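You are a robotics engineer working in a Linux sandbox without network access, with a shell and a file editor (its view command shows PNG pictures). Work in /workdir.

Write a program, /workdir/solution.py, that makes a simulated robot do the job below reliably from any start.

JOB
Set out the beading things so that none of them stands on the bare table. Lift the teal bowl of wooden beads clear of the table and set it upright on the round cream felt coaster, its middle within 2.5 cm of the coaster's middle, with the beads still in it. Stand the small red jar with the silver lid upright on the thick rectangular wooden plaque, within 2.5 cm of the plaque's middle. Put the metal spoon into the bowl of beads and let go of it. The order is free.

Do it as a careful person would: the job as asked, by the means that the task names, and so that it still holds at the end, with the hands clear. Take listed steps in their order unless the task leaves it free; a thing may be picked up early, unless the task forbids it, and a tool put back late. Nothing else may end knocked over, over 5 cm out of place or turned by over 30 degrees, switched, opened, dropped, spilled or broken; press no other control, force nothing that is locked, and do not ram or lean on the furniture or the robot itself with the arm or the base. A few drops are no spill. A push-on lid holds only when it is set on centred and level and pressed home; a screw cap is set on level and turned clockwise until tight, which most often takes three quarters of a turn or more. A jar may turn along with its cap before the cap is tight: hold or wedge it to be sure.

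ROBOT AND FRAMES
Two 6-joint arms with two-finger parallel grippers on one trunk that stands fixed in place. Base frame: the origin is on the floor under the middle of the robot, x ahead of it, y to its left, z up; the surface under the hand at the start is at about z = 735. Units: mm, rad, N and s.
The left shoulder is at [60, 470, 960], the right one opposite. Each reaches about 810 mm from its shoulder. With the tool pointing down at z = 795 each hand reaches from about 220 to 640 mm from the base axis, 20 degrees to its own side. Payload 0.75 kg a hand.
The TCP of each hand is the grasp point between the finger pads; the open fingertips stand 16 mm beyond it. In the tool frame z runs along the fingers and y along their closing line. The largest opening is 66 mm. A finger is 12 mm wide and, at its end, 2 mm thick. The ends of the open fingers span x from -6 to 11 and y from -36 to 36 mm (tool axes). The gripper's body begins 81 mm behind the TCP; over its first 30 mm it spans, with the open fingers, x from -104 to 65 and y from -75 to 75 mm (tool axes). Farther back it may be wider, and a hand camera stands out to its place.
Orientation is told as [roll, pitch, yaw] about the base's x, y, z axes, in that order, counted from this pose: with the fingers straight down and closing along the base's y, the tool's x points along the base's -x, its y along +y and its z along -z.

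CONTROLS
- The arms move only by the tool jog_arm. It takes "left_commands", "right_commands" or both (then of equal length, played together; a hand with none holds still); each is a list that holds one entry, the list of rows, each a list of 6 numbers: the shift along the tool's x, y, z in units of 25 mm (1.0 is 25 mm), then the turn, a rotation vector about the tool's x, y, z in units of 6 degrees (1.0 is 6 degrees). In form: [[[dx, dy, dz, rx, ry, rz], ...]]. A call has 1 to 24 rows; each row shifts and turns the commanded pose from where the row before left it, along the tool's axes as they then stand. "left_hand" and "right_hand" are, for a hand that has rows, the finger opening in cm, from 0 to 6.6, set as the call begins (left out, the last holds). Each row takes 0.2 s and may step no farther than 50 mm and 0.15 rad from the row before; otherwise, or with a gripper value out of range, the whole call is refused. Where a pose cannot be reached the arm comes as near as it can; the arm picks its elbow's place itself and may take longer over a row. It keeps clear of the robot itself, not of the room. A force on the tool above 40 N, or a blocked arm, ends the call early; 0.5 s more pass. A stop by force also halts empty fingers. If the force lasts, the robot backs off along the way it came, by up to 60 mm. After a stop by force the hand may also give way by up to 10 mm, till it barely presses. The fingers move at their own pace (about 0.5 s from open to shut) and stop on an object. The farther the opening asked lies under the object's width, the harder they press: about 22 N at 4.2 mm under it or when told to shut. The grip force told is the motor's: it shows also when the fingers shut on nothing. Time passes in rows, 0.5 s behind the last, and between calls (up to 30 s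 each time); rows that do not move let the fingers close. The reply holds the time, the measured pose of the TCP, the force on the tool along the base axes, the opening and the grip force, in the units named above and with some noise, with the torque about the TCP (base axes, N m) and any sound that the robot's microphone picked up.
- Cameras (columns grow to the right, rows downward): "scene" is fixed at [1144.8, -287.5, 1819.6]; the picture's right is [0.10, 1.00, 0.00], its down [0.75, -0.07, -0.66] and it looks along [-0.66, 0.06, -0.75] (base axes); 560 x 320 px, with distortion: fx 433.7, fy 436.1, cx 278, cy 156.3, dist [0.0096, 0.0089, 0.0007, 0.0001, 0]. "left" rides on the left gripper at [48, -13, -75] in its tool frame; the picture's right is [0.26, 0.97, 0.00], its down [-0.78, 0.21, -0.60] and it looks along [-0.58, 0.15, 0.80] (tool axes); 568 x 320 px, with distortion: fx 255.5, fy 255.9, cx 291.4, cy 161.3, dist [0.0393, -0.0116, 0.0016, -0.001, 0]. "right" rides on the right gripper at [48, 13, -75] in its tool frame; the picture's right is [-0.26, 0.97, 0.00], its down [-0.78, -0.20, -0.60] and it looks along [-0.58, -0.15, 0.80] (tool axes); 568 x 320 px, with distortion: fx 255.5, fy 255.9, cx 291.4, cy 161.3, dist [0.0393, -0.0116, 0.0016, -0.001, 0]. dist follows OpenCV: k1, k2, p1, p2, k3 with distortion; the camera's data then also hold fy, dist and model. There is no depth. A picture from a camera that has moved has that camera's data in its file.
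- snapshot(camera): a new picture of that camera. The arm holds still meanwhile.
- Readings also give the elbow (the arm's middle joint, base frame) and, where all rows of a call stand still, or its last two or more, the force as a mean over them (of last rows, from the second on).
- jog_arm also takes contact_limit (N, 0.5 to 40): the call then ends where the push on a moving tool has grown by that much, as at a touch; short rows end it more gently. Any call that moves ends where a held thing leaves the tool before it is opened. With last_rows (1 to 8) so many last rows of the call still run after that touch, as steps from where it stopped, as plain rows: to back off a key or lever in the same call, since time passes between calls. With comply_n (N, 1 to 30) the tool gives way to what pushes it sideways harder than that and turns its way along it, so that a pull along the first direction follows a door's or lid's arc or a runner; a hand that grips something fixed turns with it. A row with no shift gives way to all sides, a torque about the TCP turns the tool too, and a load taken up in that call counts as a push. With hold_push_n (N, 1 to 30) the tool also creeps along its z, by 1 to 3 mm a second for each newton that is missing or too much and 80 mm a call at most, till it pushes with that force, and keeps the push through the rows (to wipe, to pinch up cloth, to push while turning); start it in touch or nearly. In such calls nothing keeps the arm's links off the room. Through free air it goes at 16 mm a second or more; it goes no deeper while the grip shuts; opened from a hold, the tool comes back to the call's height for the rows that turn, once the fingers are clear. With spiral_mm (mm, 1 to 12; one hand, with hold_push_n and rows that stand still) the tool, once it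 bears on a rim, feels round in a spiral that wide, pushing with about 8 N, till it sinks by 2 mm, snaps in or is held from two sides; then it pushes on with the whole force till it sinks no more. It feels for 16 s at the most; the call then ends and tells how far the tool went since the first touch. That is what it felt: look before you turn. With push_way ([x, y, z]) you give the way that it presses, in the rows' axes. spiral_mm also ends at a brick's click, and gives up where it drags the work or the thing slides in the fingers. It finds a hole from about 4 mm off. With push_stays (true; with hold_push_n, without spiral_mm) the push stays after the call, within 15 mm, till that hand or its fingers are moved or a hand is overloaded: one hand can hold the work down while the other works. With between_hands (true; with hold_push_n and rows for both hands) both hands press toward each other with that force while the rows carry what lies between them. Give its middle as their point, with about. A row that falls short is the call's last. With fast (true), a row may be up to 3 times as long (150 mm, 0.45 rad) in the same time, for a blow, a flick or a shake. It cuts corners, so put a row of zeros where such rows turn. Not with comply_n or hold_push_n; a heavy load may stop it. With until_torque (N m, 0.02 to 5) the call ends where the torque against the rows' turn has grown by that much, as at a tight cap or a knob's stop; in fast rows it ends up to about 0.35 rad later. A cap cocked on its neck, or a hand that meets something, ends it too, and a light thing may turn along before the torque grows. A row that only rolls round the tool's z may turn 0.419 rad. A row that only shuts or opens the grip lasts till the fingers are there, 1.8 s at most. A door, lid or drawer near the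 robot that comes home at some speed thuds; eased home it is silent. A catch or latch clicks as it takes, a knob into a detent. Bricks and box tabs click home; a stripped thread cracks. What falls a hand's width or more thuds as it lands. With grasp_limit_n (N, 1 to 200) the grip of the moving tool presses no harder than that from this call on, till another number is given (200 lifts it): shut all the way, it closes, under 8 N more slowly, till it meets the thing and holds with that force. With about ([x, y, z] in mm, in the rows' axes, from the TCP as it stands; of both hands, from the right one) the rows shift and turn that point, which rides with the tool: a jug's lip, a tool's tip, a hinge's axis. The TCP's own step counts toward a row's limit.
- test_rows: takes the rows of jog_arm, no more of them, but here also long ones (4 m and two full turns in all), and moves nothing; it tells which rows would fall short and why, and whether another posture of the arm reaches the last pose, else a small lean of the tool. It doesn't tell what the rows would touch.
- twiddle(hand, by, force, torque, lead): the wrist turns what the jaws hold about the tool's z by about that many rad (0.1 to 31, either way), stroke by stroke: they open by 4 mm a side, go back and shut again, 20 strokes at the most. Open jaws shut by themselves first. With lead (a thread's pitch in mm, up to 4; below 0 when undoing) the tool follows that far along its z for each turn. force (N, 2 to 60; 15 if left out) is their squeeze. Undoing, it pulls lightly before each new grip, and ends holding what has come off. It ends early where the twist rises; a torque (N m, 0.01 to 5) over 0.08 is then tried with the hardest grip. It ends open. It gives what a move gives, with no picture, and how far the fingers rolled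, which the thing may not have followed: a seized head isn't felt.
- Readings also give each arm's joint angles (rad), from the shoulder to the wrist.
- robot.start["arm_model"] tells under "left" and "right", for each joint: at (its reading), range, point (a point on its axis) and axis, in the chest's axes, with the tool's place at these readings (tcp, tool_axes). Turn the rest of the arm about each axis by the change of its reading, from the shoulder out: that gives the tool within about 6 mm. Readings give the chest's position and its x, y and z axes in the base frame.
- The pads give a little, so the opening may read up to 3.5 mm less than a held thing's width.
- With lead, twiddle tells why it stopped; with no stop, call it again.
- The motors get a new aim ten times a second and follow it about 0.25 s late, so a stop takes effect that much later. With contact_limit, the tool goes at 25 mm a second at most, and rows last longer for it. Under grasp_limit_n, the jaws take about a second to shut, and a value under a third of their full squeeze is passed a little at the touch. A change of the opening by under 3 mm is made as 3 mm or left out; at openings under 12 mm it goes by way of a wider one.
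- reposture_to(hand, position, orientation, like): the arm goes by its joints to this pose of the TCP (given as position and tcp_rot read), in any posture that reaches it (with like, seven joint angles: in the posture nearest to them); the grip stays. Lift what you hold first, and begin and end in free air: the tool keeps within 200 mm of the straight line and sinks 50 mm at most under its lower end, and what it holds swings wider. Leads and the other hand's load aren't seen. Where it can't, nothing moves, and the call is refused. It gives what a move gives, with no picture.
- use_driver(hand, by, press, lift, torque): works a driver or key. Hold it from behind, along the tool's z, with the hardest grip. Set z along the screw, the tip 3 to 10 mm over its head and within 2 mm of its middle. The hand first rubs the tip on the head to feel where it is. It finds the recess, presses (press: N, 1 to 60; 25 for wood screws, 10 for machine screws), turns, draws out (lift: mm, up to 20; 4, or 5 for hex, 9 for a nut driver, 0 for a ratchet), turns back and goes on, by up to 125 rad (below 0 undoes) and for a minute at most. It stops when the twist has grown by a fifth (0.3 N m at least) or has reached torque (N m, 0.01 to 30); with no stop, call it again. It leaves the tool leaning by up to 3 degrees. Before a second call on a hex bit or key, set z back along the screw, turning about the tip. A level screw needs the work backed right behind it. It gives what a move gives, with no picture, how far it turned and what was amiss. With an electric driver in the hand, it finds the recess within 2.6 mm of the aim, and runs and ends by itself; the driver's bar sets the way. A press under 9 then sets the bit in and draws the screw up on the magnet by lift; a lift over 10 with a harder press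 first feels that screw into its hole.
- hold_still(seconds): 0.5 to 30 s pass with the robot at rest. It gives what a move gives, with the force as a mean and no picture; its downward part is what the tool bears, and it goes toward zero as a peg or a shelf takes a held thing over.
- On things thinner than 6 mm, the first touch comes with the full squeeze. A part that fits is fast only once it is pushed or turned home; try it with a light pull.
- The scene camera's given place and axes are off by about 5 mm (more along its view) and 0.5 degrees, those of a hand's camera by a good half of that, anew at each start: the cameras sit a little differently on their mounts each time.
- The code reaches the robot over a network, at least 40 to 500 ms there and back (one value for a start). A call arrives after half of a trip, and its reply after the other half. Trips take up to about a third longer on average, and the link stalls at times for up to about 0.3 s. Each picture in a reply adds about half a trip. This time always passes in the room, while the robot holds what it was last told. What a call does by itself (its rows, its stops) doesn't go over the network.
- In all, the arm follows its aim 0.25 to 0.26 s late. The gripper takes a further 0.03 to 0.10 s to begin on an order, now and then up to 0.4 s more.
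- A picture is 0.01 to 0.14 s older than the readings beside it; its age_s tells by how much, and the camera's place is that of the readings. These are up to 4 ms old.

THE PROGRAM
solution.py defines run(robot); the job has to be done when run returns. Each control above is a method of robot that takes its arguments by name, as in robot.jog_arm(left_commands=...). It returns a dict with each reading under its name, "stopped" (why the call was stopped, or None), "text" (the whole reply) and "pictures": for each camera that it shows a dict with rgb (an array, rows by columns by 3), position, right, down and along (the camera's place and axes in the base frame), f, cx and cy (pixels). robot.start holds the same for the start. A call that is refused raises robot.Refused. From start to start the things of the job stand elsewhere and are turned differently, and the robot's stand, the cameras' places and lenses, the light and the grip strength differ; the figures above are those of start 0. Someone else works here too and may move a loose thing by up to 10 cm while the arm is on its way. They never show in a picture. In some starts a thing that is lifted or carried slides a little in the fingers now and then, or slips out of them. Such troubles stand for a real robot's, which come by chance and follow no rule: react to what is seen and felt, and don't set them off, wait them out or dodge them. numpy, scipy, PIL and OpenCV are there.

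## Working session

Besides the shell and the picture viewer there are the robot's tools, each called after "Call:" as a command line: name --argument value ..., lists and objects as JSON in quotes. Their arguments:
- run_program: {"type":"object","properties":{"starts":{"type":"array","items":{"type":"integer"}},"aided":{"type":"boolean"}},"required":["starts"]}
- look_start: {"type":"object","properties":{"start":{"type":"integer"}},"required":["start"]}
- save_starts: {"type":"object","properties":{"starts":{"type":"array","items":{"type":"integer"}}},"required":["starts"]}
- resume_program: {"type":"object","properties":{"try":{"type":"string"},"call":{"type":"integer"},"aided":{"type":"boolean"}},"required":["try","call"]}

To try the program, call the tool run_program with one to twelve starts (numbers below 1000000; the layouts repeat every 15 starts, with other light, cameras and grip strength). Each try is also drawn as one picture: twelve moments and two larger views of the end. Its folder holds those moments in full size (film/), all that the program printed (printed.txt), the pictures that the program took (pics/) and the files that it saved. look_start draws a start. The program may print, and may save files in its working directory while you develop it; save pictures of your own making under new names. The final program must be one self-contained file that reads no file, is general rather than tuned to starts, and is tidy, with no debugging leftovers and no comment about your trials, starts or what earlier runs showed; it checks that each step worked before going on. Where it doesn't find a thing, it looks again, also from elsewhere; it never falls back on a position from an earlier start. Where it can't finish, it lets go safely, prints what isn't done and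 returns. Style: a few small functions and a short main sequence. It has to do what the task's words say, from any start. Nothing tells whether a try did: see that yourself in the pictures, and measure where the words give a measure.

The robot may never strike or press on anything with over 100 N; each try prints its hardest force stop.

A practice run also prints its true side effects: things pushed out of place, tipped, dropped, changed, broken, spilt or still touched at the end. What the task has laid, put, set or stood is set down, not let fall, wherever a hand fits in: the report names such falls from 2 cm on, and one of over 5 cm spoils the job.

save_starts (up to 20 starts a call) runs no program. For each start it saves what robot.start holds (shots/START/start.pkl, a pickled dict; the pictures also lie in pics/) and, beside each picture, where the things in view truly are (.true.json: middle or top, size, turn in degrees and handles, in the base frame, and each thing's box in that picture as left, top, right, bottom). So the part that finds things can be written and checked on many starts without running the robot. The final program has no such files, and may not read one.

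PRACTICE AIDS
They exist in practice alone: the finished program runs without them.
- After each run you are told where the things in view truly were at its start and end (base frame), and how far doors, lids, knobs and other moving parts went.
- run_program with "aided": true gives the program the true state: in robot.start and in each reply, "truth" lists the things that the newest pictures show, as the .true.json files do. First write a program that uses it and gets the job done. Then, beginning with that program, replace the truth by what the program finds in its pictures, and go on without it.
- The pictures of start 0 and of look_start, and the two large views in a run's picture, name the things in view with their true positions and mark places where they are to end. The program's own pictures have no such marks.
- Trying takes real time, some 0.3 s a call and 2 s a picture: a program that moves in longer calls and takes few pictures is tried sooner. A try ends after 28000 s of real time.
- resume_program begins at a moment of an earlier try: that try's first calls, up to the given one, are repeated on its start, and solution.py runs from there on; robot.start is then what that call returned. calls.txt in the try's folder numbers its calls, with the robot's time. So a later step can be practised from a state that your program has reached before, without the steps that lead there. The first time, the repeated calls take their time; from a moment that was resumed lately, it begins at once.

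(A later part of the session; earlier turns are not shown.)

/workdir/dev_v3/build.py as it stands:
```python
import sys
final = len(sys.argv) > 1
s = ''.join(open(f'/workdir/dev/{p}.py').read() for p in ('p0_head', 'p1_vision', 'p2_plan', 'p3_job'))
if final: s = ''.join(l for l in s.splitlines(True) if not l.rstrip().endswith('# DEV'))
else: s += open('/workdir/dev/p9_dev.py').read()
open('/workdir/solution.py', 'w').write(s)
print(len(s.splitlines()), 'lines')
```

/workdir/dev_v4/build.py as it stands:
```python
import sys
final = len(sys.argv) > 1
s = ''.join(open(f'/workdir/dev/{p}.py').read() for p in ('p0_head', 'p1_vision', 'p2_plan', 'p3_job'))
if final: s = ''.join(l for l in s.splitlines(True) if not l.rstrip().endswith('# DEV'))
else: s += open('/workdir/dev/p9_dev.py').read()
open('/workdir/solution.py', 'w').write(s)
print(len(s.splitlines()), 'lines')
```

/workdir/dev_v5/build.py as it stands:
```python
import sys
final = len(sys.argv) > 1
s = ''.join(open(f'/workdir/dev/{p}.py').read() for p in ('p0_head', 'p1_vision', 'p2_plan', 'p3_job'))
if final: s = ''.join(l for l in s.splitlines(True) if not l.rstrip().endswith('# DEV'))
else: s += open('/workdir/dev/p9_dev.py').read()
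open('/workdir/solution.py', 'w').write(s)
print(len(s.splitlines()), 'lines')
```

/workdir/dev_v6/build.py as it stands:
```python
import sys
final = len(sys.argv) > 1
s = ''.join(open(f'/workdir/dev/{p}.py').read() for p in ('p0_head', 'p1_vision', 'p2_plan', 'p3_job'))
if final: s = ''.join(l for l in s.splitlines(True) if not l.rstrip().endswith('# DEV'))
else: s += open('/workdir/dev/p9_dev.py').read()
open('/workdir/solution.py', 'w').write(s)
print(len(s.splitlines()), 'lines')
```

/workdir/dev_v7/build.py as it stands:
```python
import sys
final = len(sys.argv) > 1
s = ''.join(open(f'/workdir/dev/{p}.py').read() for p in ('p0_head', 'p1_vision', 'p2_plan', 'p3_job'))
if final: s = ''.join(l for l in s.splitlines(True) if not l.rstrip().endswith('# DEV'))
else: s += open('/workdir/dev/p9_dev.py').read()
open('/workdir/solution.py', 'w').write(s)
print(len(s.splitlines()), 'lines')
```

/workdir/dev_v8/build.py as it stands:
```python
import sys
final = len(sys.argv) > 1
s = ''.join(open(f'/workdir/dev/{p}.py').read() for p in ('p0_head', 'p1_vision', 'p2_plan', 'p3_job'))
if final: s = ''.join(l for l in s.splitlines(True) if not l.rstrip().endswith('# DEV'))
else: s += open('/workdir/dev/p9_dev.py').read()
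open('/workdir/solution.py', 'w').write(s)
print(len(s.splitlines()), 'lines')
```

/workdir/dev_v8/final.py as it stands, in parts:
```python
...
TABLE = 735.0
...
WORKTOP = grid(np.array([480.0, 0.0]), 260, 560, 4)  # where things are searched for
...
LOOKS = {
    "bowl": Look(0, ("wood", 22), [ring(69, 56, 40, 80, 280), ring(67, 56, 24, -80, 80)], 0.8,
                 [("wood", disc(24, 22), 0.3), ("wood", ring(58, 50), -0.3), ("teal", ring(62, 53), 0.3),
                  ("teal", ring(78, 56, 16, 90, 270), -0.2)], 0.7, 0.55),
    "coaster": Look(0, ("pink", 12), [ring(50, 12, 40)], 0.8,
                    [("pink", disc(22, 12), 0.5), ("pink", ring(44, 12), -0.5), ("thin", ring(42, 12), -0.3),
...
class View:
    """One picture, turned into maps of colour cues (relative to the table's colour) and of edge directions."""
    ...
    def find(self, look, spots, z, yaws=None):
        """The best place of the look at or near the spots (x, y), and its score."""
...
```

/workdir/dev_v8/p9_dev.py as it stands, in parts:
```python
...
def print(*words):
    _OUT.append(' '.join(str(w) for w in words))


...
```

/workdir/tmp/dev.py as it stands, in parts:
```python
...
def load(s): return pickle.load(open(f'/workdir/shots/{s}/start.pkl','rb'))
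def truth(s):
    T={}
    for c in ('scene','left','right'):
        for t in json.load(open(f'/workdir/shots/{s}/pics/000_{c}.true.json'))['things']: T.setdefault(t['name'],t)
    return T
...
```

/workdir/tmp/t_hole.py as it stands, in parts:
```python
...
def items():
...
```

View /workdir/tmp/m.png

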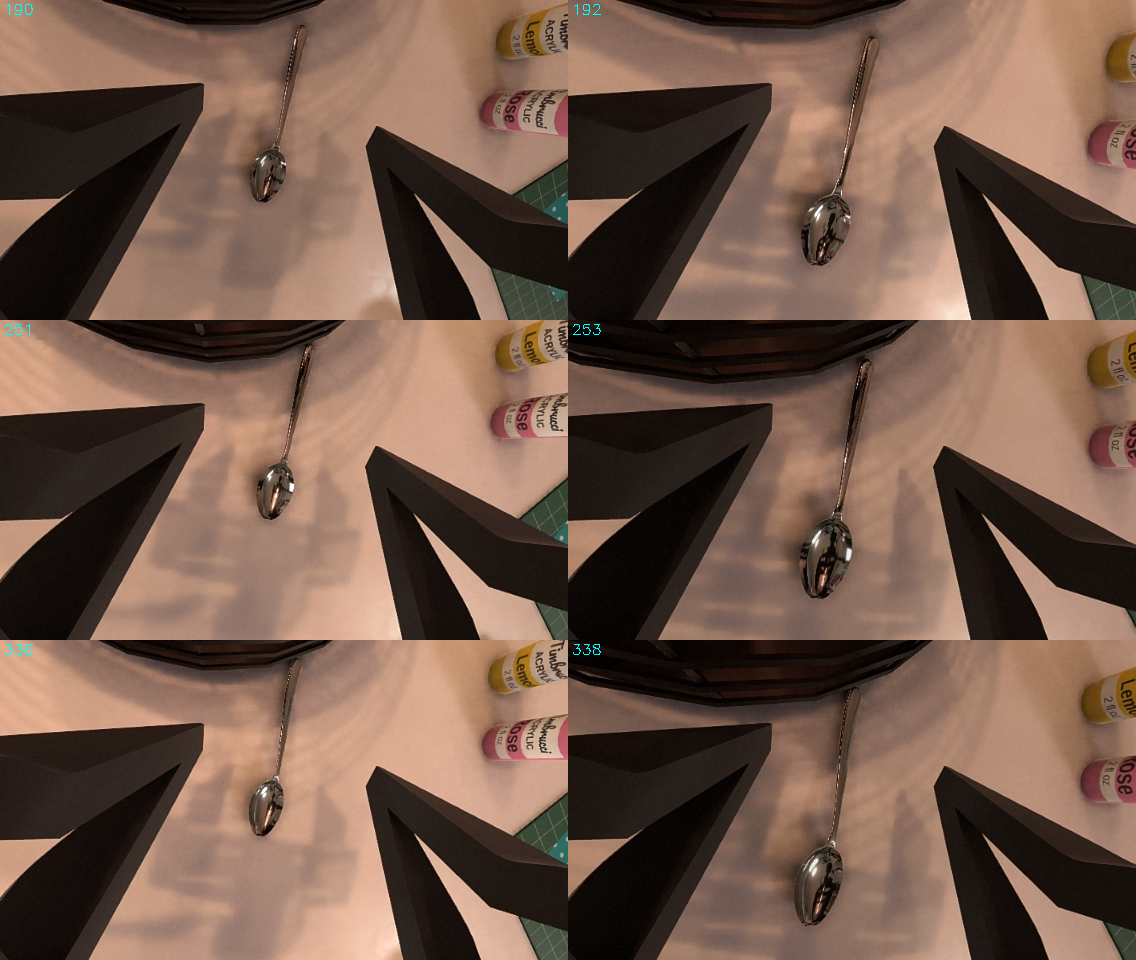

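```bash
cd /workdir/tmp; cat dev.py | head -30; cat t_loc2.py | head -40; ls ../runs/034_start154/pics/*.json | head -3; cat ../runs/034_start154/pics/000_scene.json | head -c 1500; ls ../shots/4 ../shots/4/pics
```

```text
import pickle, numpy as np, cv2, json, sys
from scipy.spatial.transform import Rotation as Rot
def load(s): return pickle.load(open(f'/workdir/shots/{s}/start.pkl','rb'))
def truth(s):
    T={}
    for c in ('scene','left','right'):
        for t in json.load(open(f'/workdir/shots/{s}/pics/000_{c}.true.json'))['things']: T.setdefault(t['name'],t)
    return T
def proj(c,P):
    P=np.asarray(P,float); d=P-c['position']
    z=d@c['along']; x=d@c['right']/z; y=d@c['down']/z
    k1,k2,p1,p2,k3=c['dist']; r=x*x+y*y; g=1+r*(k1+r*(k2+r*k3))
    return np.stack([c['cx']+c['f']*(x*g+2*p1*x*y+p2*(r+2*x*x)),c['cy']+c['fy']*(y*g+p1*(r+2*y*y)+2*p2*x*y)],-1)
def outlines(T):
    a=np.linspace(0,2*np.pi,60); out=[]
    def circ(c,r,z): return np.c_[c[0]+r*np.cos(a),c[1]+r*np.sin(a),z+0*a]
    def rect(t,z):
        y=np.radians(t['yaw']); u=np.array([np.cos(y),np.sin(y)])*t['size'][0]/2; v=np.array([-np.sin(y),np.cos(y)])*t['size'][1]/2
        c=np.array(t['centre'][:2]); return np.array([list(c+i*u+j*v)+[z] for i,j in ((1,1),(1,-1),(-1,-1),(-1,1),(1,1))])
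    for n,t in T.items():
        if n=='wood bead bowl': out.append(circ(t['centre'],69,t['foot_top_z'][1]))
        if n=='wool coaster': out.append(circ(t['centre'],50,t['foot_top_z'][1]))
        if n=='bead jar': out+= [circ(t['centre'],26,z) for z in t['foot_top_z']]
        if n=='wooden plaque': out.append(rect(t,751))
        if n=='bead spoon': out.append(rect(t,t['centre'][2]))
        if 'basket' in n: out+= [circ(t['centre'],170,873)]
    return out
def draw(c,curves,k=1,col=(0,255,0)):
    im=cv2.resize(c['rgb'],None,fx=k,fy=k,interpolation=cv2.INTER_CUBIC)
    for P in curves:
from t_h import *
from multiprocessing import Pool
NM={'bowl':'wood bead bowl','jar':'bead jar','coaster':'wool coaster','plaque':'wooden plaque','spoon':'bead spoon','caddy':'turning tool caddy basket'}
CAD={6:(654,385),7:(704,335),9:(654,385),10:(604,335)}
def true_places(s):
    T=dev.truth(s); P={}
    for k,n in NM.items():
        for ss in range(s%15,75,15):
            t=(T if k!='caddy' else dev.truth(ss)).get(n)
            if t: P[k]=np.array([*t['centre'][:2],735,rad(t.get('yaw',0))]); break
    if 'caddy' not in P: P['caddy']=np.array([*CAD[s%15],735,0.])
    return P
def one(s):
    st=dev.load(s); P=true_places(s)
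    v=View(st['pictures']['scene']); rng=np.random.default_rng(s)
    f,sc=v.find(LOOKS['plaque'],grid(P['plaque'],32,32,4),735.); off=(f-P['plaque'])*[1,1,0,0]
    v.cues['all']=np.ones_like(v.cues['dark'])
    p=P['caddy']+off; q=p+np.r_[rng.uniform(-35,35,2),0,0]; look=LOOKS['caddy']._replace(mark=('all',400))
    fits=np.c_[grid(q,48,48,4),np.full(625,735.),np.zeros((625,3))]
    f,sc=v.refine(look,fits[v.match(look,fits).argmax()])
    u=v.pixels(look,look.outlines[0],np.r_[p,0,0][None])[0]; vis=((u>0)&(u<[560,320])).all(1).mean()
    im=v.camera['rgb'].copy()
    for qq,col in ((p,(0,255,0)),(f,(255,255,0))):
        for u in v.pixels(look,look.outlines[0],np.r_[qq,0,0][None])[0]: cv2.circle(im,(int(u[0]),int(u[1])),1,col,-1)
    cv2.putText(im,f'{s} {sc:.2f}',(3,14),0,.5,(255,255,0),1)
    return round(sc,2),round(apart(f,p)),s,round(float(vis),2),im
if __name__=='__main__':
    cv2.setNumThreads(1); R=sorted(Pool(2).map(one,range(75)),key=lambda r:r[0])
    print([r[:4] for r in R])
    dev.grid([cv2.resize(r[4],None,fx=.62,fy=.62,interpolation=cv2.INTER_AREA) for r in R[:20]],4)
../runs/034_start154/pics/000_left.json
../runs/034_start154/pics/000_right.json
../runs/034_start154/pics/000_scene.json
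{"position": [898.5, -157.5, 1561.0], "right": [0.1371, 0.9906, 0.0], "down": [0.7766, -0.1075, -0.6207], "along": [-0.6149, 0.0851, -0.784], "f": 312.6, "cx": 278.0, "cy": 156.3, "fy": 314.3, "dist": [0.0096, 0.0089, 0.0007, 0.0001, 0], "model": "radial", "age_s": 0.091}../shots/4:
pics
start.pkl

../shots/4/pics:
000_left.json
000_left.png
000_left.true.json
000_right.json
000_right.png
000_right.true.json
000_scene.json
000_scene.png
000_scene.true.json
```

Call:
save_starts --starts '[154]'

```text
shots/154: start.pkl, pics/000_scene.true.json, pics/000_right.true.json, pics/000_left.true.json
```

```bash
cd /workdir/tmp; cat > t_154.py <<'EOF'
import sys,json,glob
from t_loc2 import true_places
import dev
exec(''.join(open(f'/workdir/dev/{p}.py').read() for p in ('p0_head','p1_vision','p2_plan','p3_job')))
np.set_printoptions(precision=1,suppress=True)
def log(*a): print(*a)
T=dev.truth(154)
for n,t in T.items(): print(n,t['centre'],t.get('size'),t.get('yaw'))
d='/workdir/runs/034_start154/pics/'
def pic(n):
    c={k:(np.array(v) if isinstance(v,list) else v) for k,v in json.load(open(d+n+'.json')).items()}
    c['rgb']=np.ascontiguousarray(cv2.imread(d+n+'.png')[:,:,::-1]); return c
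for n in ('000_scene','006_scene','186_scene','248_scene','333_scene'):
    v=View(pic(n))
    for name in ('caddy','plaque','spoon'):
        print(n,name,v.find(LOOKS[name],WORKTOP,TABLE))
EOF
python t_154.py
```

```text
wood bead bowl [298.0, -53.0, 763.0] [140.0, 136.0, 56.0] 6.0
wool coaster [305.0, -221.0, 741.0] [100.0, 100.0, 12.0] -180.0
bead jar [387.0, -343.0, 768.0] [52.0, 52.0, 66.0] 24.0
wooden plaque [587.0, -216.0, 743.0] [120.0, 85.0, 16.0] -100.0
bead spoon [560.0, 134.0, 742.0] [140.0, 29.0, 14.0] -131.0
black caddy cup [537.0, 297.0, 827.0] [104.0, 101.0, 135.0] -90.0
felt pen [535.0, 382.0, 860.0] [13.0, 13.0, 195.0] -90.0
paint bottle [750.0, 45.0, 784.0] [35.0, 35.0, 98.0] -140.0
turning tool caddy basket [604.0, 335.0, 804.0] None None
000_scene caddy (array([605.1, 334.4, 735. ,   0.1]), 1.286545991897583)
000_scene plaque (array([ 588. , -221.5,  735. ,    1.4]), 1.244612455368042)
000_scene spoon (array([559.1, 130.9, 735. ,   4. ]), 1.1912565231323242)
006_scene caddy (array([605.1, 334.6, 735. ,   0.2]), 1.2868205308914185)
006_scene plaque (array([ 588. , -221.6,  735. ,    1.4]), 1.2453668117523193)
006_scene spoon (array([559.1, 130.8, 735. ,   4. ]), 1.1928110122680664)
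186_scene caddy (array([605.1, 334.5, 735. ,   0.3]), 1.2856130599975586)
186_scene plaque (array([ 588.9, -220.2,  735. ,    1.4]), 1.0243161916732788)
186_scene spoon (array([559.1, 130.8, 735. ,   4. ]), 1.1851997375488281)
248_scene caddy (array([605.1, 334.3, 735. ,  -0. ]), 1.290265440940857)
248_scene plaque (array([ 588.9, -220.3,  735. ,    1.4]), 1.0216877460479736)
248_scene spoon (array([557.1, 143.7, 735. ,   3.9]), 1.1819244623184204)
333_scene caddy (array([605.5, 334.1, 735. ,   0.1]), 1.3611793518066406)
333_scene plaque (array([ 588.9, -220.3,  735. ,    1.4]), 1.0256024599075317)
333_scene spoon (array([556. , 142.1, 735. ,   3.9]), 1.10765540599823)
```

```bash
cd /workdir; python dev/build.py; md5sum solution.py
```

```text
1023 lines
321e867e70fe75541fd5a1fd5237a3de  solution.py
```

Call:
resume_program --try "034_start154" --call 216 --aided true

```text
start 154: the program ran to its end; ended at 1623 s after 951 calls; force stops 11, the hardest at 51 N; side effects: felt pen was pushed out of place; felt pen was pushed out of place; felt pen was pushed out of place; felt pen was pushed out of place; picture: runs/036_start154/film.png
truly, at the start (base frame, mm): wood bead bowl middle [298.0, -53.0, 763.0], turned 6.0 degrees; wool coaster middle [305.0, -221.0, 741.0], turned -180.0 degrees; bead jar middle [387.0, -343.0, 768.0], turned 24.0 degrees; wooden plaque middle [587.0, -216.0, 743.0], turned -100.0 degrees; bead spoon middle [560.0, 134.0, 742.0], turned -131.0 degrees; black caddy cup middle [537.0, 297.0, 827.0], turned -90.0 degrees; black caddy cup middle [643.0, 268.0, 827.0], turned -90.0 degrees; felt pen middle [535.0, 382.0, 860.0], turned -90.0 degrees; paint bottle middle [750.0, 45.0, 784.0], turned -140.0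 degrees; felt pen middle [587.0, 372.0, 860.0], turned -91.0 degrees; turning tool caddy basket middle [604.0, 335.0, 804.0], turned to -0.0 degrees (shut 0.0, open 360.0)
truly, at the end (base frame, mm): wood bead bowl middle [300.0, -225.0, 775.0], turned 25.0 degrees; wool coaster middle [304.0, -221.0, 741.0], turned -180.0 degrees; bead jar middle [584.0, -215.0, 784.0], turned 134.0 degrees; wooden plaque middle [587.0, -216.0, 743.0], turned -100.0 degrees; bead spoon middle [480.0, 193.0, 742.0], turned -127.0 degrees; felt pen middle [550.0, 399.0, 860.0], turned -106.0 degrees; felt pen middle [572.0, 447.0, 860.0], turned -107.0 degrees; black caddy cup middle [527.0, 319.0, 827.0], turned -107.0 degrees; felt pen middle [599.0, 378.0, 860.0], turned -108.0 degrees; felt pen middle [621.0, 426.0, 860.0], turned -106.0 degrees; black caddy cup middle [586.0, 412.0, 827.0], turned -107.0 degrees; turning tool caddy basket middle [603.0, 336.0, 804.0], turned to -16.0 degrees (shut 0.0, open 360.0); felt pen middle [661.0, 347.0, 851.0], turned -101.0 degrees; felt pen middle [669.0, 370.0, 851.0], turned -122.0 degrees; black caddy cup middle [621.0, 260.0, 827.0], turned -107.0 degrees; chipboard picture postcard middle [580.0, -560.0, 736.0], turned -90.0 degrees
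truly, parts that move: turning tool caddy basket turns from 0 (shut) to 360 (open) degrees: -0 at the start, -16.2 to -0 on the way, -16 at the end
```

```bash
cd /workdir/runs/036_start154; python ../../tmp/sm.py 036 | cut -c1-330; grep -n "^plan" log.txt | cut -c1-170
```

```text
036_start154 calls 950 Fmax 37 jar 3 bowl 6 spoon 455 
  spoon/l12* sp:1.37[2,2] sp:1.38[0,-1] grasp+6 <<65 Trying again: stopped in row 3 (left hand): the force on the tool passed its limit at 40 N (the readings are f>> 
  spoon/l12* sp:1.28[0,-2] sp:1.37[2,0] grasp+6 <<149 Trying again: stopped in row 2 (left hand): the force on the tool passed its limit at 40 N (the readings are f>> 
  spoon/l12* sp:1.37[1,1] sp:1.38[2,1] grasp+6 <<233 Trying again: the hand did not arrive>> 
  spoon/l12* sp:1.3[2,2] sp:1.29[2,2] grasp+5 <<301 Trying again: stopped in row 3 (left hand): the force on the tool passed its limit at 40 N (the readings are f>> 
  spoon/l12* sp:1.37[5,2] sp:0.85[3,0] <<330 Trying again: the spoon is not where it should be>> trace:spoon 1.08 err [1.2 0.9] 
  spoon/l12* sp:1.03[0,2] sp:1.04[-2,-2] grasp+8 <<398 Trying again: stopped in row 3 (left hand): the force on the tool passed its limit at 40 N (the readings are f>> trace:spoon 1.03 err [2.1 1.8] 
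  spoon/l13* sp:1.12[2,1] sp:1.13[-2,-5] grasp+7 <<484 Trying again: stopped in row 3 (left hand): the force on the tool passed its limit at 40 N (the readings are f>> trace:spoon 1.01 err [1.7 1.4] 
  spoon/l12* sp:0.91[15,7] sp:0.81[9,10] <<518 Trying again: the spoon is not where it should be>> trace:spoon 1.01 err [3.1 2.3] 
  spoon/l10* sp:1.01[2,1] sp:1.0[-3,-4] grasp+8 <<567 Trying again: stopped in row 5 (left hand): the held thing left the tool; the commanded pose is now the measur>> trace:spoon 0.8 err [4.3 0.1] 
  spoon/l17* sp:0.8[18,6] <<590 Trying again: the spoon is not where it should be>> trace:spoon 0.81 err [4.9 0.8] 
  spoon/l18* sp:0.75[17,4] <<602 Trying again: the spoon is not where it should be>> trace:spoon 0.8 err [3.8 0.5] 
  spoon/l17* sp:0.72[19,9] <<614 Trying again: the spoon is not where it should be>> trace:spoon 0.8 err [4.7 0.8] 
  spoon/l7* sp:0.79[13,0] <<624 Trying again: the spoon is not where it should be>> trace:spoon 0.8 err [4.7 1.1] 
  spoon/l14* sp:0.77[19,7] <<636 Trying again: the spoon is not where it should be>> trace:spoon 0.8 err [4.1 0.3] 
  spoon/l16* sp:0.8[15,2] <<648 Trying again: the spoon is not where it should be>> trace:spoon 0.8 err [4.3 1.3] 
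  spoon/l5* sp:0.82[22,3] <<658 Trying again: the spoon is not where it should be>> trace:spoon 0.81 err [4.7 0.6] 
  spoon/l17* sp:0.8[14,2] <<670 Trying again: the spoon is not where it should be>> trace:spoon 0.8 err [5.1 0.7] 
  spoon/l14* sp:0.84[13,5] <<682 Trying again: the spoon is not where it should be>> trace:spoon 0.8 err [4.3 0.9] 
  spoon/l16* sp:0.75[12,0] <<692 Trying again: the spoon is not where it should be>> trace:spoon 0.8 err [5. 0.7] 
  spoon/l15* sp:0.83[21,10] <<704 Trying again: the spoon is not where it should be>> trace:spoon 0.81 err [4.9 0.9] 
  spoon/l4* sp:0.82[18,1] <<716 Trying again: the spoon is not where it should be>> trace:spoon 0.8 err [4.5 1.] 
  spoon/l14* sp:1.12[0,2] sp:1.11[-3,-6] grasp+8 <<776 Trying again: stopped in row 3 (left hand): the force on the tool passed its limit at 40 N (the readings are f>> trace:spoon 0.88 err [1.9 1.3] 
  spoon/l12* sp:1.01[-4,-1] sp:1.31[1,0] grasp+8 <<853 Trying again: stopped in row 4 (left hand): the force on the tool passed its limit at 40 N (the readings are f>> 
  spoon/l13* sp:1.02[15,8] sp:0.97[8,7] grasp+10 <<928 Trying again: stopped in row 3 (left hand): the force on the tool passed its limit at 40 N (the readings are f>> <<950 Not done: spoon>>
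13:plan spoon left 11.5 [11.4  -0.68 12.82] [  8.    36.     0.   222.47  60.  ] [285. -50. 735.   0.] off [0. 0. 0. 0.] 
110:plan spoon left 12.2 [11.4  -0.68 12.82] [  8.    36.     0.   221.61  60.  ] [290. -50. 735.   0.] off [4.14 5.73 0.   0.  ] 
206:plan spoon left 12.0 [11.4  -0.68 12.82] [  8.   36.    0.  222.2  60. ] [290. -50. 735.   0.] off [2.99 3.39 0.   0.  ] 
296:plan spoon left 12.4 [ 1.4   0.   12.94] [  0.    36.     0.   218.85  60.  ] [290. -50. 735.   0.] off [3.01 3.85 0.   0.  ] 
383:plan spoon left 12.3 [11.4  -0.   12.94] [  0.  -36.  180.  219.4  60. ] [290. -50. 735.   0.] off [3.05 4.1  0.   0.  ] 
418:plan spoon left 12.3 [11.4   0.68 12.82] [ -8.    36.     0.   219.23  45.  ] [290. -50. 735.   0.] off [3.91 4.47 0.   0.  ] 
511:plan spoon left 12.8 [11.4  -0.68 12.82] [  8.    36.     0.   220.61  60.  ] [290. -50. 735.   0.] off [3.78 4.57 0.   0.  ] 
613:plan spoon left 11.5 [11.4   0.68 12.82] [  8.   -36.   180.   220.68  45.  ] [290. -50. 735.   0.] off [3.84 4.51 0.   0.  ] 
649:plan spoon left 10.4 [11.4   0.68 12.82] [ -8.    36.     0.   220.85  45.  ] [290. -50. 735.   0.] off [5.54 5.23 0.   0.  ] 
714:plan spoon left 16.7 [13.31 -0.   11.31] [  0.   -45.   180.   217.66  60.  ] [340. -50. 735.   0.] off [5.41 5.09 0.   0.  ] 
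737:plan spoon left 17.9 [13.31 -0.46 11.2 ] [ -8.   -45.   180.   217.06  60.  ] [290. -50. 735.   0.] off [5.41 5.09 0.   0.  ] 
760:plan spoon left 17.0 [13.31 -0.   11.31] [  0.   -45.   180.   217.37  60.  ] [340. -50. 735.   0.] off [5.41 5.09 0.   0.  ] 
781:plan spoon left 6.6 [49.54 -2.04 15.02] [  0. -27. 150.   0.   0.] [531.92 185.52 733.19   3.79] off [5.41 5.09 0.   0.  ] 
804:plan spoon left 14.5 [13.31 -0.   11.31] [  0.   -45.   180.   217.59  60.  ] [340. -50. 735.   0.] off [5.41 5.09 0.   0.  ] 
827:plan spoon left 16.3 [13.31 -0.46 11.2 ] [ -8.   -45.   180.   217.38  60.  ] [290. -50. 735.   0.] off [5.41 5.09 0.   0.  ] 
848:plan spoon left 4.9 [51.11 -1.37 14.28] [  0. -36. 165.   0.   0.] [526.85 184.39 732.82   3.8 ] off [5.41 5.09 0.   0.  ] 
871:plan spoon left 17.2 [13.31 -0.46 11.2 ] [ -8.  -45.  180.  217.1  60. ] [290. -50. 735.   0.] off [5.41 5.09 0.   0.  ] 
894:plan spoon left 14.5 [11.4   0.68 12.82] [  8.   -36.   180.   217.35  45.  ] [290. -50. 735.   0.] off [5.41 5.09 0.   0.  ] 
915:plan spoon left 15.9 [13.31 -0.46 11.2 ] [ -8.   -45.   180.   217.92  60.  ] [290. -50. 735.   0.] off [5.41 5.09 0.   0.  ] 
938:plan spoon left 15.0 [13.31 -0.   11.31] [  0.  -45.  180.  217.7  60. ] [340. -50. 735.   0.] off [5.41 5.09 0.   0.  ] 
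961:plan spoon left 4.5 [51.11 -1.37 14.28] [  0. -36. 165.   0.   0.] [531.58 179.01 733.66   3.8 ] off [5.41 5.09 0.   0.  ] 
982:plan spoon left 14.1 [ 1.4   0.68 12.82] [ -8.    36.     0.   218.35  45.  ] [290. -50. 735.   0.] off [5.41 5.09 0.   0.  ] 
1076:plan spoon left 11.5 [ 1.4   0.68 12.82] [ -8.    36.     0.   222.15  45.  ] [290. -50. 735.   0.] off [3.67 5.27 0.   0.  ] 
1159:plan spoon left 13.2 [13.31 -0.   11.31] [  0.   -45.   180.   226.45  60.  ] [340. -50. 735.   0.] off [3.12 5.06 0.   0.  ] 
```

```bash
cd /workdir/runs/036_start154; sed -n 1,125p log.txt | sed 's/  */ /g' | cut -c1-200
```

```text
#1 snap scene {'bowl': (300, -225, 775, 0), 'coaster': (304, -221, 741, 0), 'jar': (584, -215, 784, 0), 'plaque': (587, -216, 743, 0), 'spoon': (559, 147, 742, 3)}
search caddy [605.07 334.39 735. 0.17] 1.29 err [ 1.1 -0.6] z 0.0 tyaw None
search plaque [ 589.04 -220.33 735. 1.41] 1.02 err [ 2. -4.3] z 0.0 tyaw -100.0
search jar [ 583.6 -221.55 751. 0.21] 0.71 err [-0.4 -6.6] z 0.0 tyaw 134.0
search bowl [ 298.74 -229.44 747. 0.03] 1.09 err [-1.3 -4.4] z 0.0 tyaw 25.0
search coaster [ 190.99 -338.8 735. 0.06] 0.25 err [-113. -117.8] z 0.0 tyaw -180.0
#2 snap scene {'bowl': (300, -225, 775, 0), 'coaster': (304, -221, 741, 0), 'jar': (584, -215, 784, 0), 'plaque': (587, -216, 743, 0), 'spoon': (559, 147, 742, 3)}
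search plaque [ 588.9 -220.18 735. 1.4 ] 1.03 err [ 1.9 -4.2] z 0.0 tyaw -100.0
search jar [ 583.59 -221.54 751. 0.2 ] 0.72 err [-0.4 -6.5] z 0.0 tyaw 134.0
search bowl [ 298.75 -229.5 747. -0.05] 1.09 err [-1.2 -4.5] z 0.0 tyaw 25.0
search coaster [ 191.01 -338.58 735. 0.08] 0.26 err [-113. -117.6] z 0.0 tyaw -180.0
search spoon [557.07 143.7 735. 3.88] 1.18 err [-1.9 -3.3] z 1.0 tyaw -137.0
plan spoon left 11.5 [11.4 -0.68 12.82] [ 8. 36. 0. 222.47 60. ] [285. -50. 735. 0.] off [0. 0. 0. 0.] 
 #3 l t260.9 n16 [406.6, 233.4, 987.5] [ 21 0 -93] F [-11.2, 10.6, -4.3] w 65.5 0.1 
 #4 l t264.7 n16 [528.1, 134.5, 856.8] [ 6 33 -135] F [-18.9, 18.4, 0.7] w 65.5 0.0 
#5 snap left 
sight spoon [561.22 149.42 735. 3.84] 1.37 err [2.2 2.4] z 1.0 tyaw -137.0
 #6 l t266.9 n6 [559.6, 150.0, 811.1] [ 8 38 -135] F [4.3, -4.8, 4.9] w 65.5 0.1 
 #7 l t267.8 n1 [556.6, 152.5, 803.8] [ 8 38 -135] F [4.8, -6.4, 2.9] w 65.5 0.1 
#8 snap left 
sight spoon [558.87 146.13 735. 3.84] 1.38 err [-0.1 -0.9] z 1.0 tyaw -137.0
 #9 l t269.8 n4 [556.2, 152.9, 802.6] [ 8 38 -135] F [5.5, -5.7, 2.6] w 32.4 0.0 
 #10 l t270.8 n2 [549.7, 143.4, 797.5] [ 9 36 -135] F [11.7, -10.5, -0.8] w 32.4 0.1 
 #11 l t271.6 n1 [547.1, 141.6, 796.0] [ 9 35 -135] F [0.9, -0.1, -3.9] w 32.4 0.0 
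 #12 l t272.5 n1 [546.8, 141.6, 797.3] [ 8 35 -135] F [-3.2, 5.2, -8.8] w 32.4 0.0 
 #13 l t273.3 n1 [549.2, 139.9, 805.8] [ 10 36 -134] F [4.3, -3.6, -7.0] w 32.4 0.1 
 #14 l t274.1 n1 [550.3, 138.7, 807.4] [ 10 36 -134] F [-4.8, 4.2, -3.6] w 32.4 0.0 
 #15 l t274.9 n1 [550.7, 138.2, 808.2] [ 10 36 -134] F [-5.1, 3.8, -2.1] w 32.4 0.2 
 #16 l t275.8 n1 [551.8, 137.3, 808.6] [ 11 36 -133] F [3.2, -3.4, -2.1] w 32.4 0.0 
 #17 l t276.6 n1 [551.7, 136.0, 808.3] [ 11 35 -134] F [10.0, -12.2, -3.3] w 32.4 0.0 
 #18 l t277.4 n1 [551.4, 136.1, 807.9] [ 11 35 -134] F [12.3, -13.2, -0.9] w 32.4 0.1 
 #19 l t278.3 n1 [551.5, 137.2, 807.0] [ 11 36 -134] F [5.6, -5.1, 0.1] w 32.4 0.2 
 #20 l t279.1 n1 [550.9, 138.6, 807.2] [ 11 36 -134] F [-11.5, 13.5, 1.8] w 32.4 0.0 
 #21 l t279.9 n1 [550.9, 138.6, 807.2] [ 11 36 -133] F [-5.6, 5.3, 4.9] w 32.4 0.1 
 #22 l t280.8 n1 [551.0, 137.8, 806.8] [ 11 36 -134] F [-3.4, 2.0, 4.5] w 32.4 0.1 
 #23 l t281.7 n1 [550.2, 137.7, 803.9] [ 11 35 -134] F [-7.6, 7.5, 2.2] w 32.4 0.0 
 #24 l t282.5 n1 [549.7, 138.6, 801.5] [ 10 35 -134] F [-6.8, 4.9, 3.8] w 32.4 0.1 
 #25 l t283.4 n1 [549.3, 138.9, 798.2] [ 10 35 -134] F [-1.8, 1.1, 5.1] w 32.4 0.0 
 #26 l t284.2 n1 [549.0, 140.6, 792.6] [ 10 36 -134] F [-13.7, 15.2, 3.9] w 32.4 0.0 
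 #27 l t285.0 n1 [548.8, 141.2, 788.6] [ 9 36 -134] F [-14.9, 14.1, 4.8] w 32.4 0.0 
 #28 l t285.8 n1 [549.1, 141.1, 785.8] [ 9 36 -134] F [-17.5, 17.6, 3.8] w 32.4 0.0 
 #29 l t286.7 n1 [550.5, 139.1, 784.4] [ 10 36 -134] F [-7.0, 7.1, 5.9] w 32.4 0.0 
 #30 l t287.5 n1 [550.9, 138.8, 782.5] [ 10 36 -134] F [-1.1, 1.5, 5.8] w 32.4 0.0 
 #31 l t288.3 n1 [549.3, 139.5, 777.0] [ 10 36 -134] F [-13.2, 14.1, 4.6] w 32.4 0.1 
 #32 l t289.2 n1 [549.0, 140.2, 774.6] [ 9 36 -134] F [-14.1, 13.8, 5.6] w 32.4 0.0 
 #33 l t290.0 n1 [548.6, 140.0, 770.8] [ 9 35 -134] F [-13.6, 13.6, 6.5] w 32.4 0.0 
 #34 l t290.8 n1 [549.9, 139.7, 769.0] [ 10 36 -134] F [-10.2, 10.0, 5.5] w 32.4 0.0 
 #35 l t291.6 n1 [550.3, 139.7, 766.6] [ 10 36 -134] F [-10.3, 10.2, 5.5] w 32.4 0.1 
 #36 l t292.5 n1 [549.5, 139.8, 762.9] [ 10 36 -134] F [-15.3, 15.6, 6.2] w 32.4 0.0 
 #37 l t293.3 n1 [549.0, 139.9, 758.5] [ 10 36 -134] F [-16.9, 16.0, 7.0] w 32.4 0.1 
 #38 l t294.1 n1 [549.5, 139.4, 756.2] [ 10 35 -134] F [-15.1, 15.4, 6.3] w 32.4 0.1 
 #39 l t295.0 n1 [550.1, 138.6, 755.8] [ 10 36 -134] F [-13.5, 12.9, 7.8] w 32.6 0.4 
 #40 l t295.8 n1 [550.6, 138.2, 755.7] [ 10 36 -134] F [-22.8, 20.4, 12.3] w 33.6 2.7 
 #41 l t296.6 n1 [550.9, 138.1, 755.7] [ 10 36 -134] F [-13.6, 10.7, 11.7] w 33.6 3.3 
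 #42 l t297.4 n1 [550.9, 138.0, 755.7] [ 10 36 -134] F [-9.4, 7.0, 8.2] w 33.4 1.4 
lower [15.9 12.2 7.8 5.5 5.1 5. 5. ] [ 7. 6.3 7.8 12.3 11.7] 5.55 29 
 #43 l t299.1 n4 [550.6, 138.3, 754.0] [ 10 36 -134] F [-11.8, 11.3, 7.6] w 14.4 1.6 
 #44 l t299.9 n1 [550.7, 138.2, 753.9] [ 10 36 -134] F [-16.1, 15.6, 10.1] w 14.4 1.2 
grasp spoon [549.69 139.33 747.82 0.14 0.63 -2.44] [ 1.01 -1.13 6.08 0.01 0. 0. ] 
 #45 l t301.5 n4 [551.1, 138.0, 753.8] [ 10 36 -134] F [-9.0, 7.5, 9.0] w 5.0 25.8 HELD spoon [ 3. -5. 16.] tilt 14 
 #46 l t303.2 n5 [546.3, 141.2, 774.3] [ 8 36 -136] F [19.3, -19.0, -11.9] w 5.0 25.7 HELD spoon [ 3. -4. 16.] tilt 12 
 #47 l t304.7 n3 [544.7, 141.5, 783.2] [ 8 35 -136] F [6.3, -7.6, -0.6] w 5.0 25.8 HELD spoon [ 3. -4. 15.] tilt 15 STOP stopped in row 3 (left hand): the force on the tool passed its limit at 40 N (t
 #48 l t305.5 n1 [544.9, 141.4, 783.2] [ 8 35 -136] F [-1.1, 0.7, 2.3] w 5.0 25.8 HELD spoon [ 3. -5. 15.] tilt 15 
 #49 l t306.3 n1 [545.8, 140.5, 783.6] [ 8 35 -135] F [0.5, -0.8, 2.7] w 5.0 26.2 HELD spoon [ 3. -5. 16.] tilt 15 
 #50 l t307.1 n1 [546.5, 139.9, 782.9] [ 8 35 -135] F [-5.6, 5.6, 3.0] w 5.0 25.8 HELD spoon [ 3. -5. 15.] tilt 16 
 #51 l t308.0 n1 [546.1, 140.5, 780.9] [ 8 35 -136] F [-2.4, 1.4, 4.5] w 5.0 26.8 HELD spoon [ 3. -6. 15.] tilt 15 
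 #52 l t308.8 n1 [544.8, 141.5, 775.4] [ 7 35 -136] F [-11.5, 11.8, 4.5] w 5.0 26.3 HELD spoon [ 3. -5. 16.] tilt 15 
 #53 l t309.6 n1 [543.7, 142.5, 771.4] [ 7 35 -136] F [-14.9, 16.0, 4.6] w 5.0 25.4 HELD spoon [ 3. -5. 16.] tilt 15 
 #54 l t310.5 n1 [544.2, 142.3, 768.1] [ 7 35 -136] F [-18.0, 18.6, 5.9] w 5.0 25.5 HELD spoon [ 3. -5. 15.] tilt 15 
 #55 l t311.3 n1 [544.8, 141.0, 766.4] [ 7 35 -136] F [-5.3, 5.6, 4.8] w 5.0 26.0 HELD spoon [ 3. -5. 15.] tilt 15 
 #56 l t312.1 n1 [545.3, 140.9, 766.0] [ 8 35 -136] F [-8.0, 7.3, 5.8] w 5.0 25.6 HELD spoon [ 3. -5. 15.] tilt 15 
 #57 l t312.9 n1 [546.0, 140.6, 765.6] [ 8 35 -135] F [-3.0, 2.5, 6.1] w 5.0 26.4 HELD spoon [ 3. -5. 16.] tilt 15 
 #58 l t313.8 n1 [545.6, 140.3, 762.5] [ 8 35 -136] F [-4.6, 3.4, 6.1] w 5.0 26.1 HELD spoon [ 3. -5. 16.] tilt 13 
 #59 l t314.6 n1 [545.9, 140.1, 760.2] [ 8 35 -135] F [0.3, -1.5, 6.7] w 5.0 26.4 HELD spoon [ 2. -5. 16.] tilt 11 
 #60 l t315.4 n1 [544.8, 140.8, 755.9] [ 8 35 -136] F [-13.4, 12.9, 8.4] w 5.0 25.9 HELD spoon [ 3. -5. 16.] tilt 9 
 #61 l t316.3 n1 [544.9, 141.4, 754.2] [ 7 35 -136] F [-10.0, 9.4, 8.6] w 5.0 26.4 HELD spoon [ 3. -6. 16.] tilt 8 
 #62 l t317.1 n1 [545.2, 141.3, 754.2] [ 8 35 -136] F [-2.3, 0.7, 9.2] w 5.0 25.5 HELD spoon [ 2. -5. 16.] tilt 8 
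 #63 l t317.9 n1 [545.3, 141.2, 754.2] [ 8 35 -136] F [-11.4, 10.9, 13.4] w 5.0 25.8 HELD spoon [ 2. -5. 16.] tilt 8 
 #64 l t318.8 n1 [545.4, 141.2, 754.1] [ 8 35 -136] F [-7.8, 6.5, 9.7] w 5.0 26.0 HELD spoon [ 2. -5. 16.] tilt 8 
lower [17.8 14.7 12.4 8.1 6.4 6.4 6.4] [ 6.7 8.4 8.6 9.2 13.4] 6.1 17 
 #65 l t320.4 n4 [546.8, 137.8, 755.4] [ 8 35 -136] F [-1.1, 1.7, 7.7] w 31.0 0.0 
Trying again: stopped in row 3 (left hand): the force on the tool passed its limit at 40 N (the readings are from after the stop); the commanded pose is now the measured one
 #66 l t321.2 n1 [546.6, 137.8, 755.3] [ 8 35 -136] F [6.2, -5.3, 0.5] w 30.7 0.1 
 #67 l t322.2 n1 [544.4, 139.2, 755.0] [ 7 35 -136] F [18.8, -18.9, -3.8] w 31.2 0.1 
 #68 l t323.1 n1 [543.2, 140.4, 755.1] [ 7 35 -136] F [18.8, -19.1, -6.6] w 31.4 0.0 
 #69 l t323.9 n1 [541.6, 142.3, 754.9] [ 6 35 -136] F [9.9, -11.2, -7.6] w 31.9 0.1 
 #70 l t324.7 n1 [543.2, 143.0, 759.8] [ 7 35 -136] F [18.4, -18.4, -9.3] w 31.9 0.0 
 #71 l t325.6 n1 [544.6, 141.9, 766.2] [ 8 35 -136] F [17.5, -18.8, -9.0] w 31.9 0.2 
 #72 l t326.4 n1 [544.0, 142.5, 768.7] [ 7 35 -136] F [-1.4, 1.8, -8.5] w 31.9 0.1 
 #73 l t327.2 n1 [546.3, 140.9, 778.8] [ 8 35 -136] F [9.7, -9.7, -7.7] w 31.9 0.0 
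 #74 l t328.0 n1 [546.2, 140.1, 782.8] [ 8 35 -136] F [-1.8, 4.3, -7.5] w 31.9 0.0 
 #75 l t328.9 n1 [546.9, 138.5, 791.4] [ 8 35 -136] F [7.0, -7.2, -6.4] w 31.9 0.0 
 #76 l t329.7 n1 [546.9, 137.7, 798.5] [ 8 36 -136] F [5.2, -4.5, -8.2] w 31.9 0.1 
 #77 l t330.5 n1 [547.0, 137.5, 804.3] [ 8 35 -136] F [5.1, -4.5, -7.3] w 31.9 0.1 
 #78 l t331.4 n1 [547.8, 136.7, 814.0] [ 9 35 -136] F [12.6, -11.4, -8.0] w 31.9 0.0 
 #79 l t332.2 n1 [545.6, 138.4, 817.9] [ 8 35 -136] F [-2.8, 2.7, -7.6] w 31.9 0.1 
 #80 l t333.1 n1 [546.1, 138.3, 824.9] [ 8 35 -136] F [-1.9, 2.1, -9.3] w 31.9 0.0 
 #81 l t333.9 n1 [546.1, 138.4, 832.7] [ 8 35 -136] F [0.7, -0.6, -8.5] w 31.9 0.1 
 #82 l t334.8 n1 [545.7, 138.9, 838.8] [ 8 35 -136] F [-2.3, 2.6, -8.8] w 31.9 0.1 
 #83 l t335.6 n1 [546.0, 138.9, 845.9] [ 8 36 -136] F [-2.1, 4.3, -8.8] w 31.9 0.0 
 #84 l t339.5 n16 [416.1, 227.7, 986.9] [ 25 1 -94] F [12.9, -12.5, 2.4] w 31.9 0.0 
 #85 l t343.3 n16 [331.6, 448.9, 1075.9] [ -2 -27 -20] F [12.0, -1.0, 5.5] w 31.9 0.0 
 #86 l t344.9 n4 [330.9, 449.6, 1075.9] [ -2 -27 -19] F [11.1, -0.4, 4.4] w 66.0 0.2 
#87 snap scene {'bowl': (300, -225, 775, 0), 'coaster': (304, -221, 741, 0), 'jar': (584, -215, 784, 0), 'plaque': (587, -216, 743, 0), 'spoon': (552, 151, 742, 5)}
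search plaque [ 593.01 -214.47 735. 1.41] 1.03 err [6. 1.5] z 0.0 tyaw -100.0
search jar [ 587.72 -215.76 751. -0.21] 0.7 err [ 3.7 -0.8] z 0.0 tyaw 134.0
search bowl [ 302.93 -223.67 747. -0.18] 1.09 err [2.9 1.3] z 0.0 tyaw 25.0
search coaster [ 195.05 -333.11 735. -0.03] 0.26 err [-108.9 -112.1] z 0.0 tyaw -180.0
search spoon [553.87 153.48 735. 3.87] 1.21 err [1.9 2.5] z 1.0 tyaw -137.0
plan spoon left 12.2 [11.4 -0.68 12.82] [ 8. 36. 0. 221.61 60. ] [290. -50. 735. 0.] off [4.14 5.73 0. 0. ] 
 #88 l t351.2 n16 [404.2, 239.7, 987.5] [ 21 0 -93] F [-10.6, 8.8, -4.4] w 66.0 0.1 
 #89 l t355.1 n16 [525.5, 144.8, 859.7] [ 6 33 -135] F [-16.7, 17.8, 0.2] w 66.0 0.0 
#90 snap left 
sight spoon [551.55 148.81 735. 3.86] 1.28 err [-0.4 -2.2] z 1.0 tyaw -137.0
 #91 l t357.1 n5 [545.3, 154.1, 805.3] [ 7 38 -135] F [-15.8, 15.7, 4.3] w 66.0 0.1 
#92 snap left 
sight spoon [553.53 151.28 735. 3.83] 1.37 err [1.5 0.3] z 1.0 tyaw -137.0
 #93 l t359.1 n4 [546.7, 153.0, 805.0] [ 7 38 -134] F [-8.3, 8.4, 4.5] w 31.9 0.1 
 #94 l t360.0 n1 [544.3, 145.8, 795.1] [ 9 36 -135] F [12.5, -14.8, -2.8] w 31.9 0.0 
 #95 l t360.9 n1 [542.7, 146.1, 795.9] [ 9 36 -135] F [17.5, -19.4, -8.4] w 31.9 0.1 
 #96 l t361.7 n1 [543.6, 144.9, 804.3] [ 10 35 -135] F [10.5, -10.0, -8.0] w 31.9 0.1 
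 #97 l t362.6 n1 [543.7, 144.9, 804.7] [ 10 35 -135] F [-1.5, 0.8, -5.5] w 31.9 0.0 
 #98 l t363.4 n1 [544.3, 144.5, 805.4] [ 10 35 -135] F [-7.8, 7.1, -3.2] w 31.9 0.0 
 #99 l t364.2 n1 [545.0, 144.6, 806.1] [ 10 36 -134] F [-5.5, 5.8, -0.5] w 31.9 0.0 
 #100 l t365.1 n1 [546.1, 143.5, 806.7] [ 11 36 -134] F [-5.4, 3.3, 0.5] w 31.9 0.0 
```

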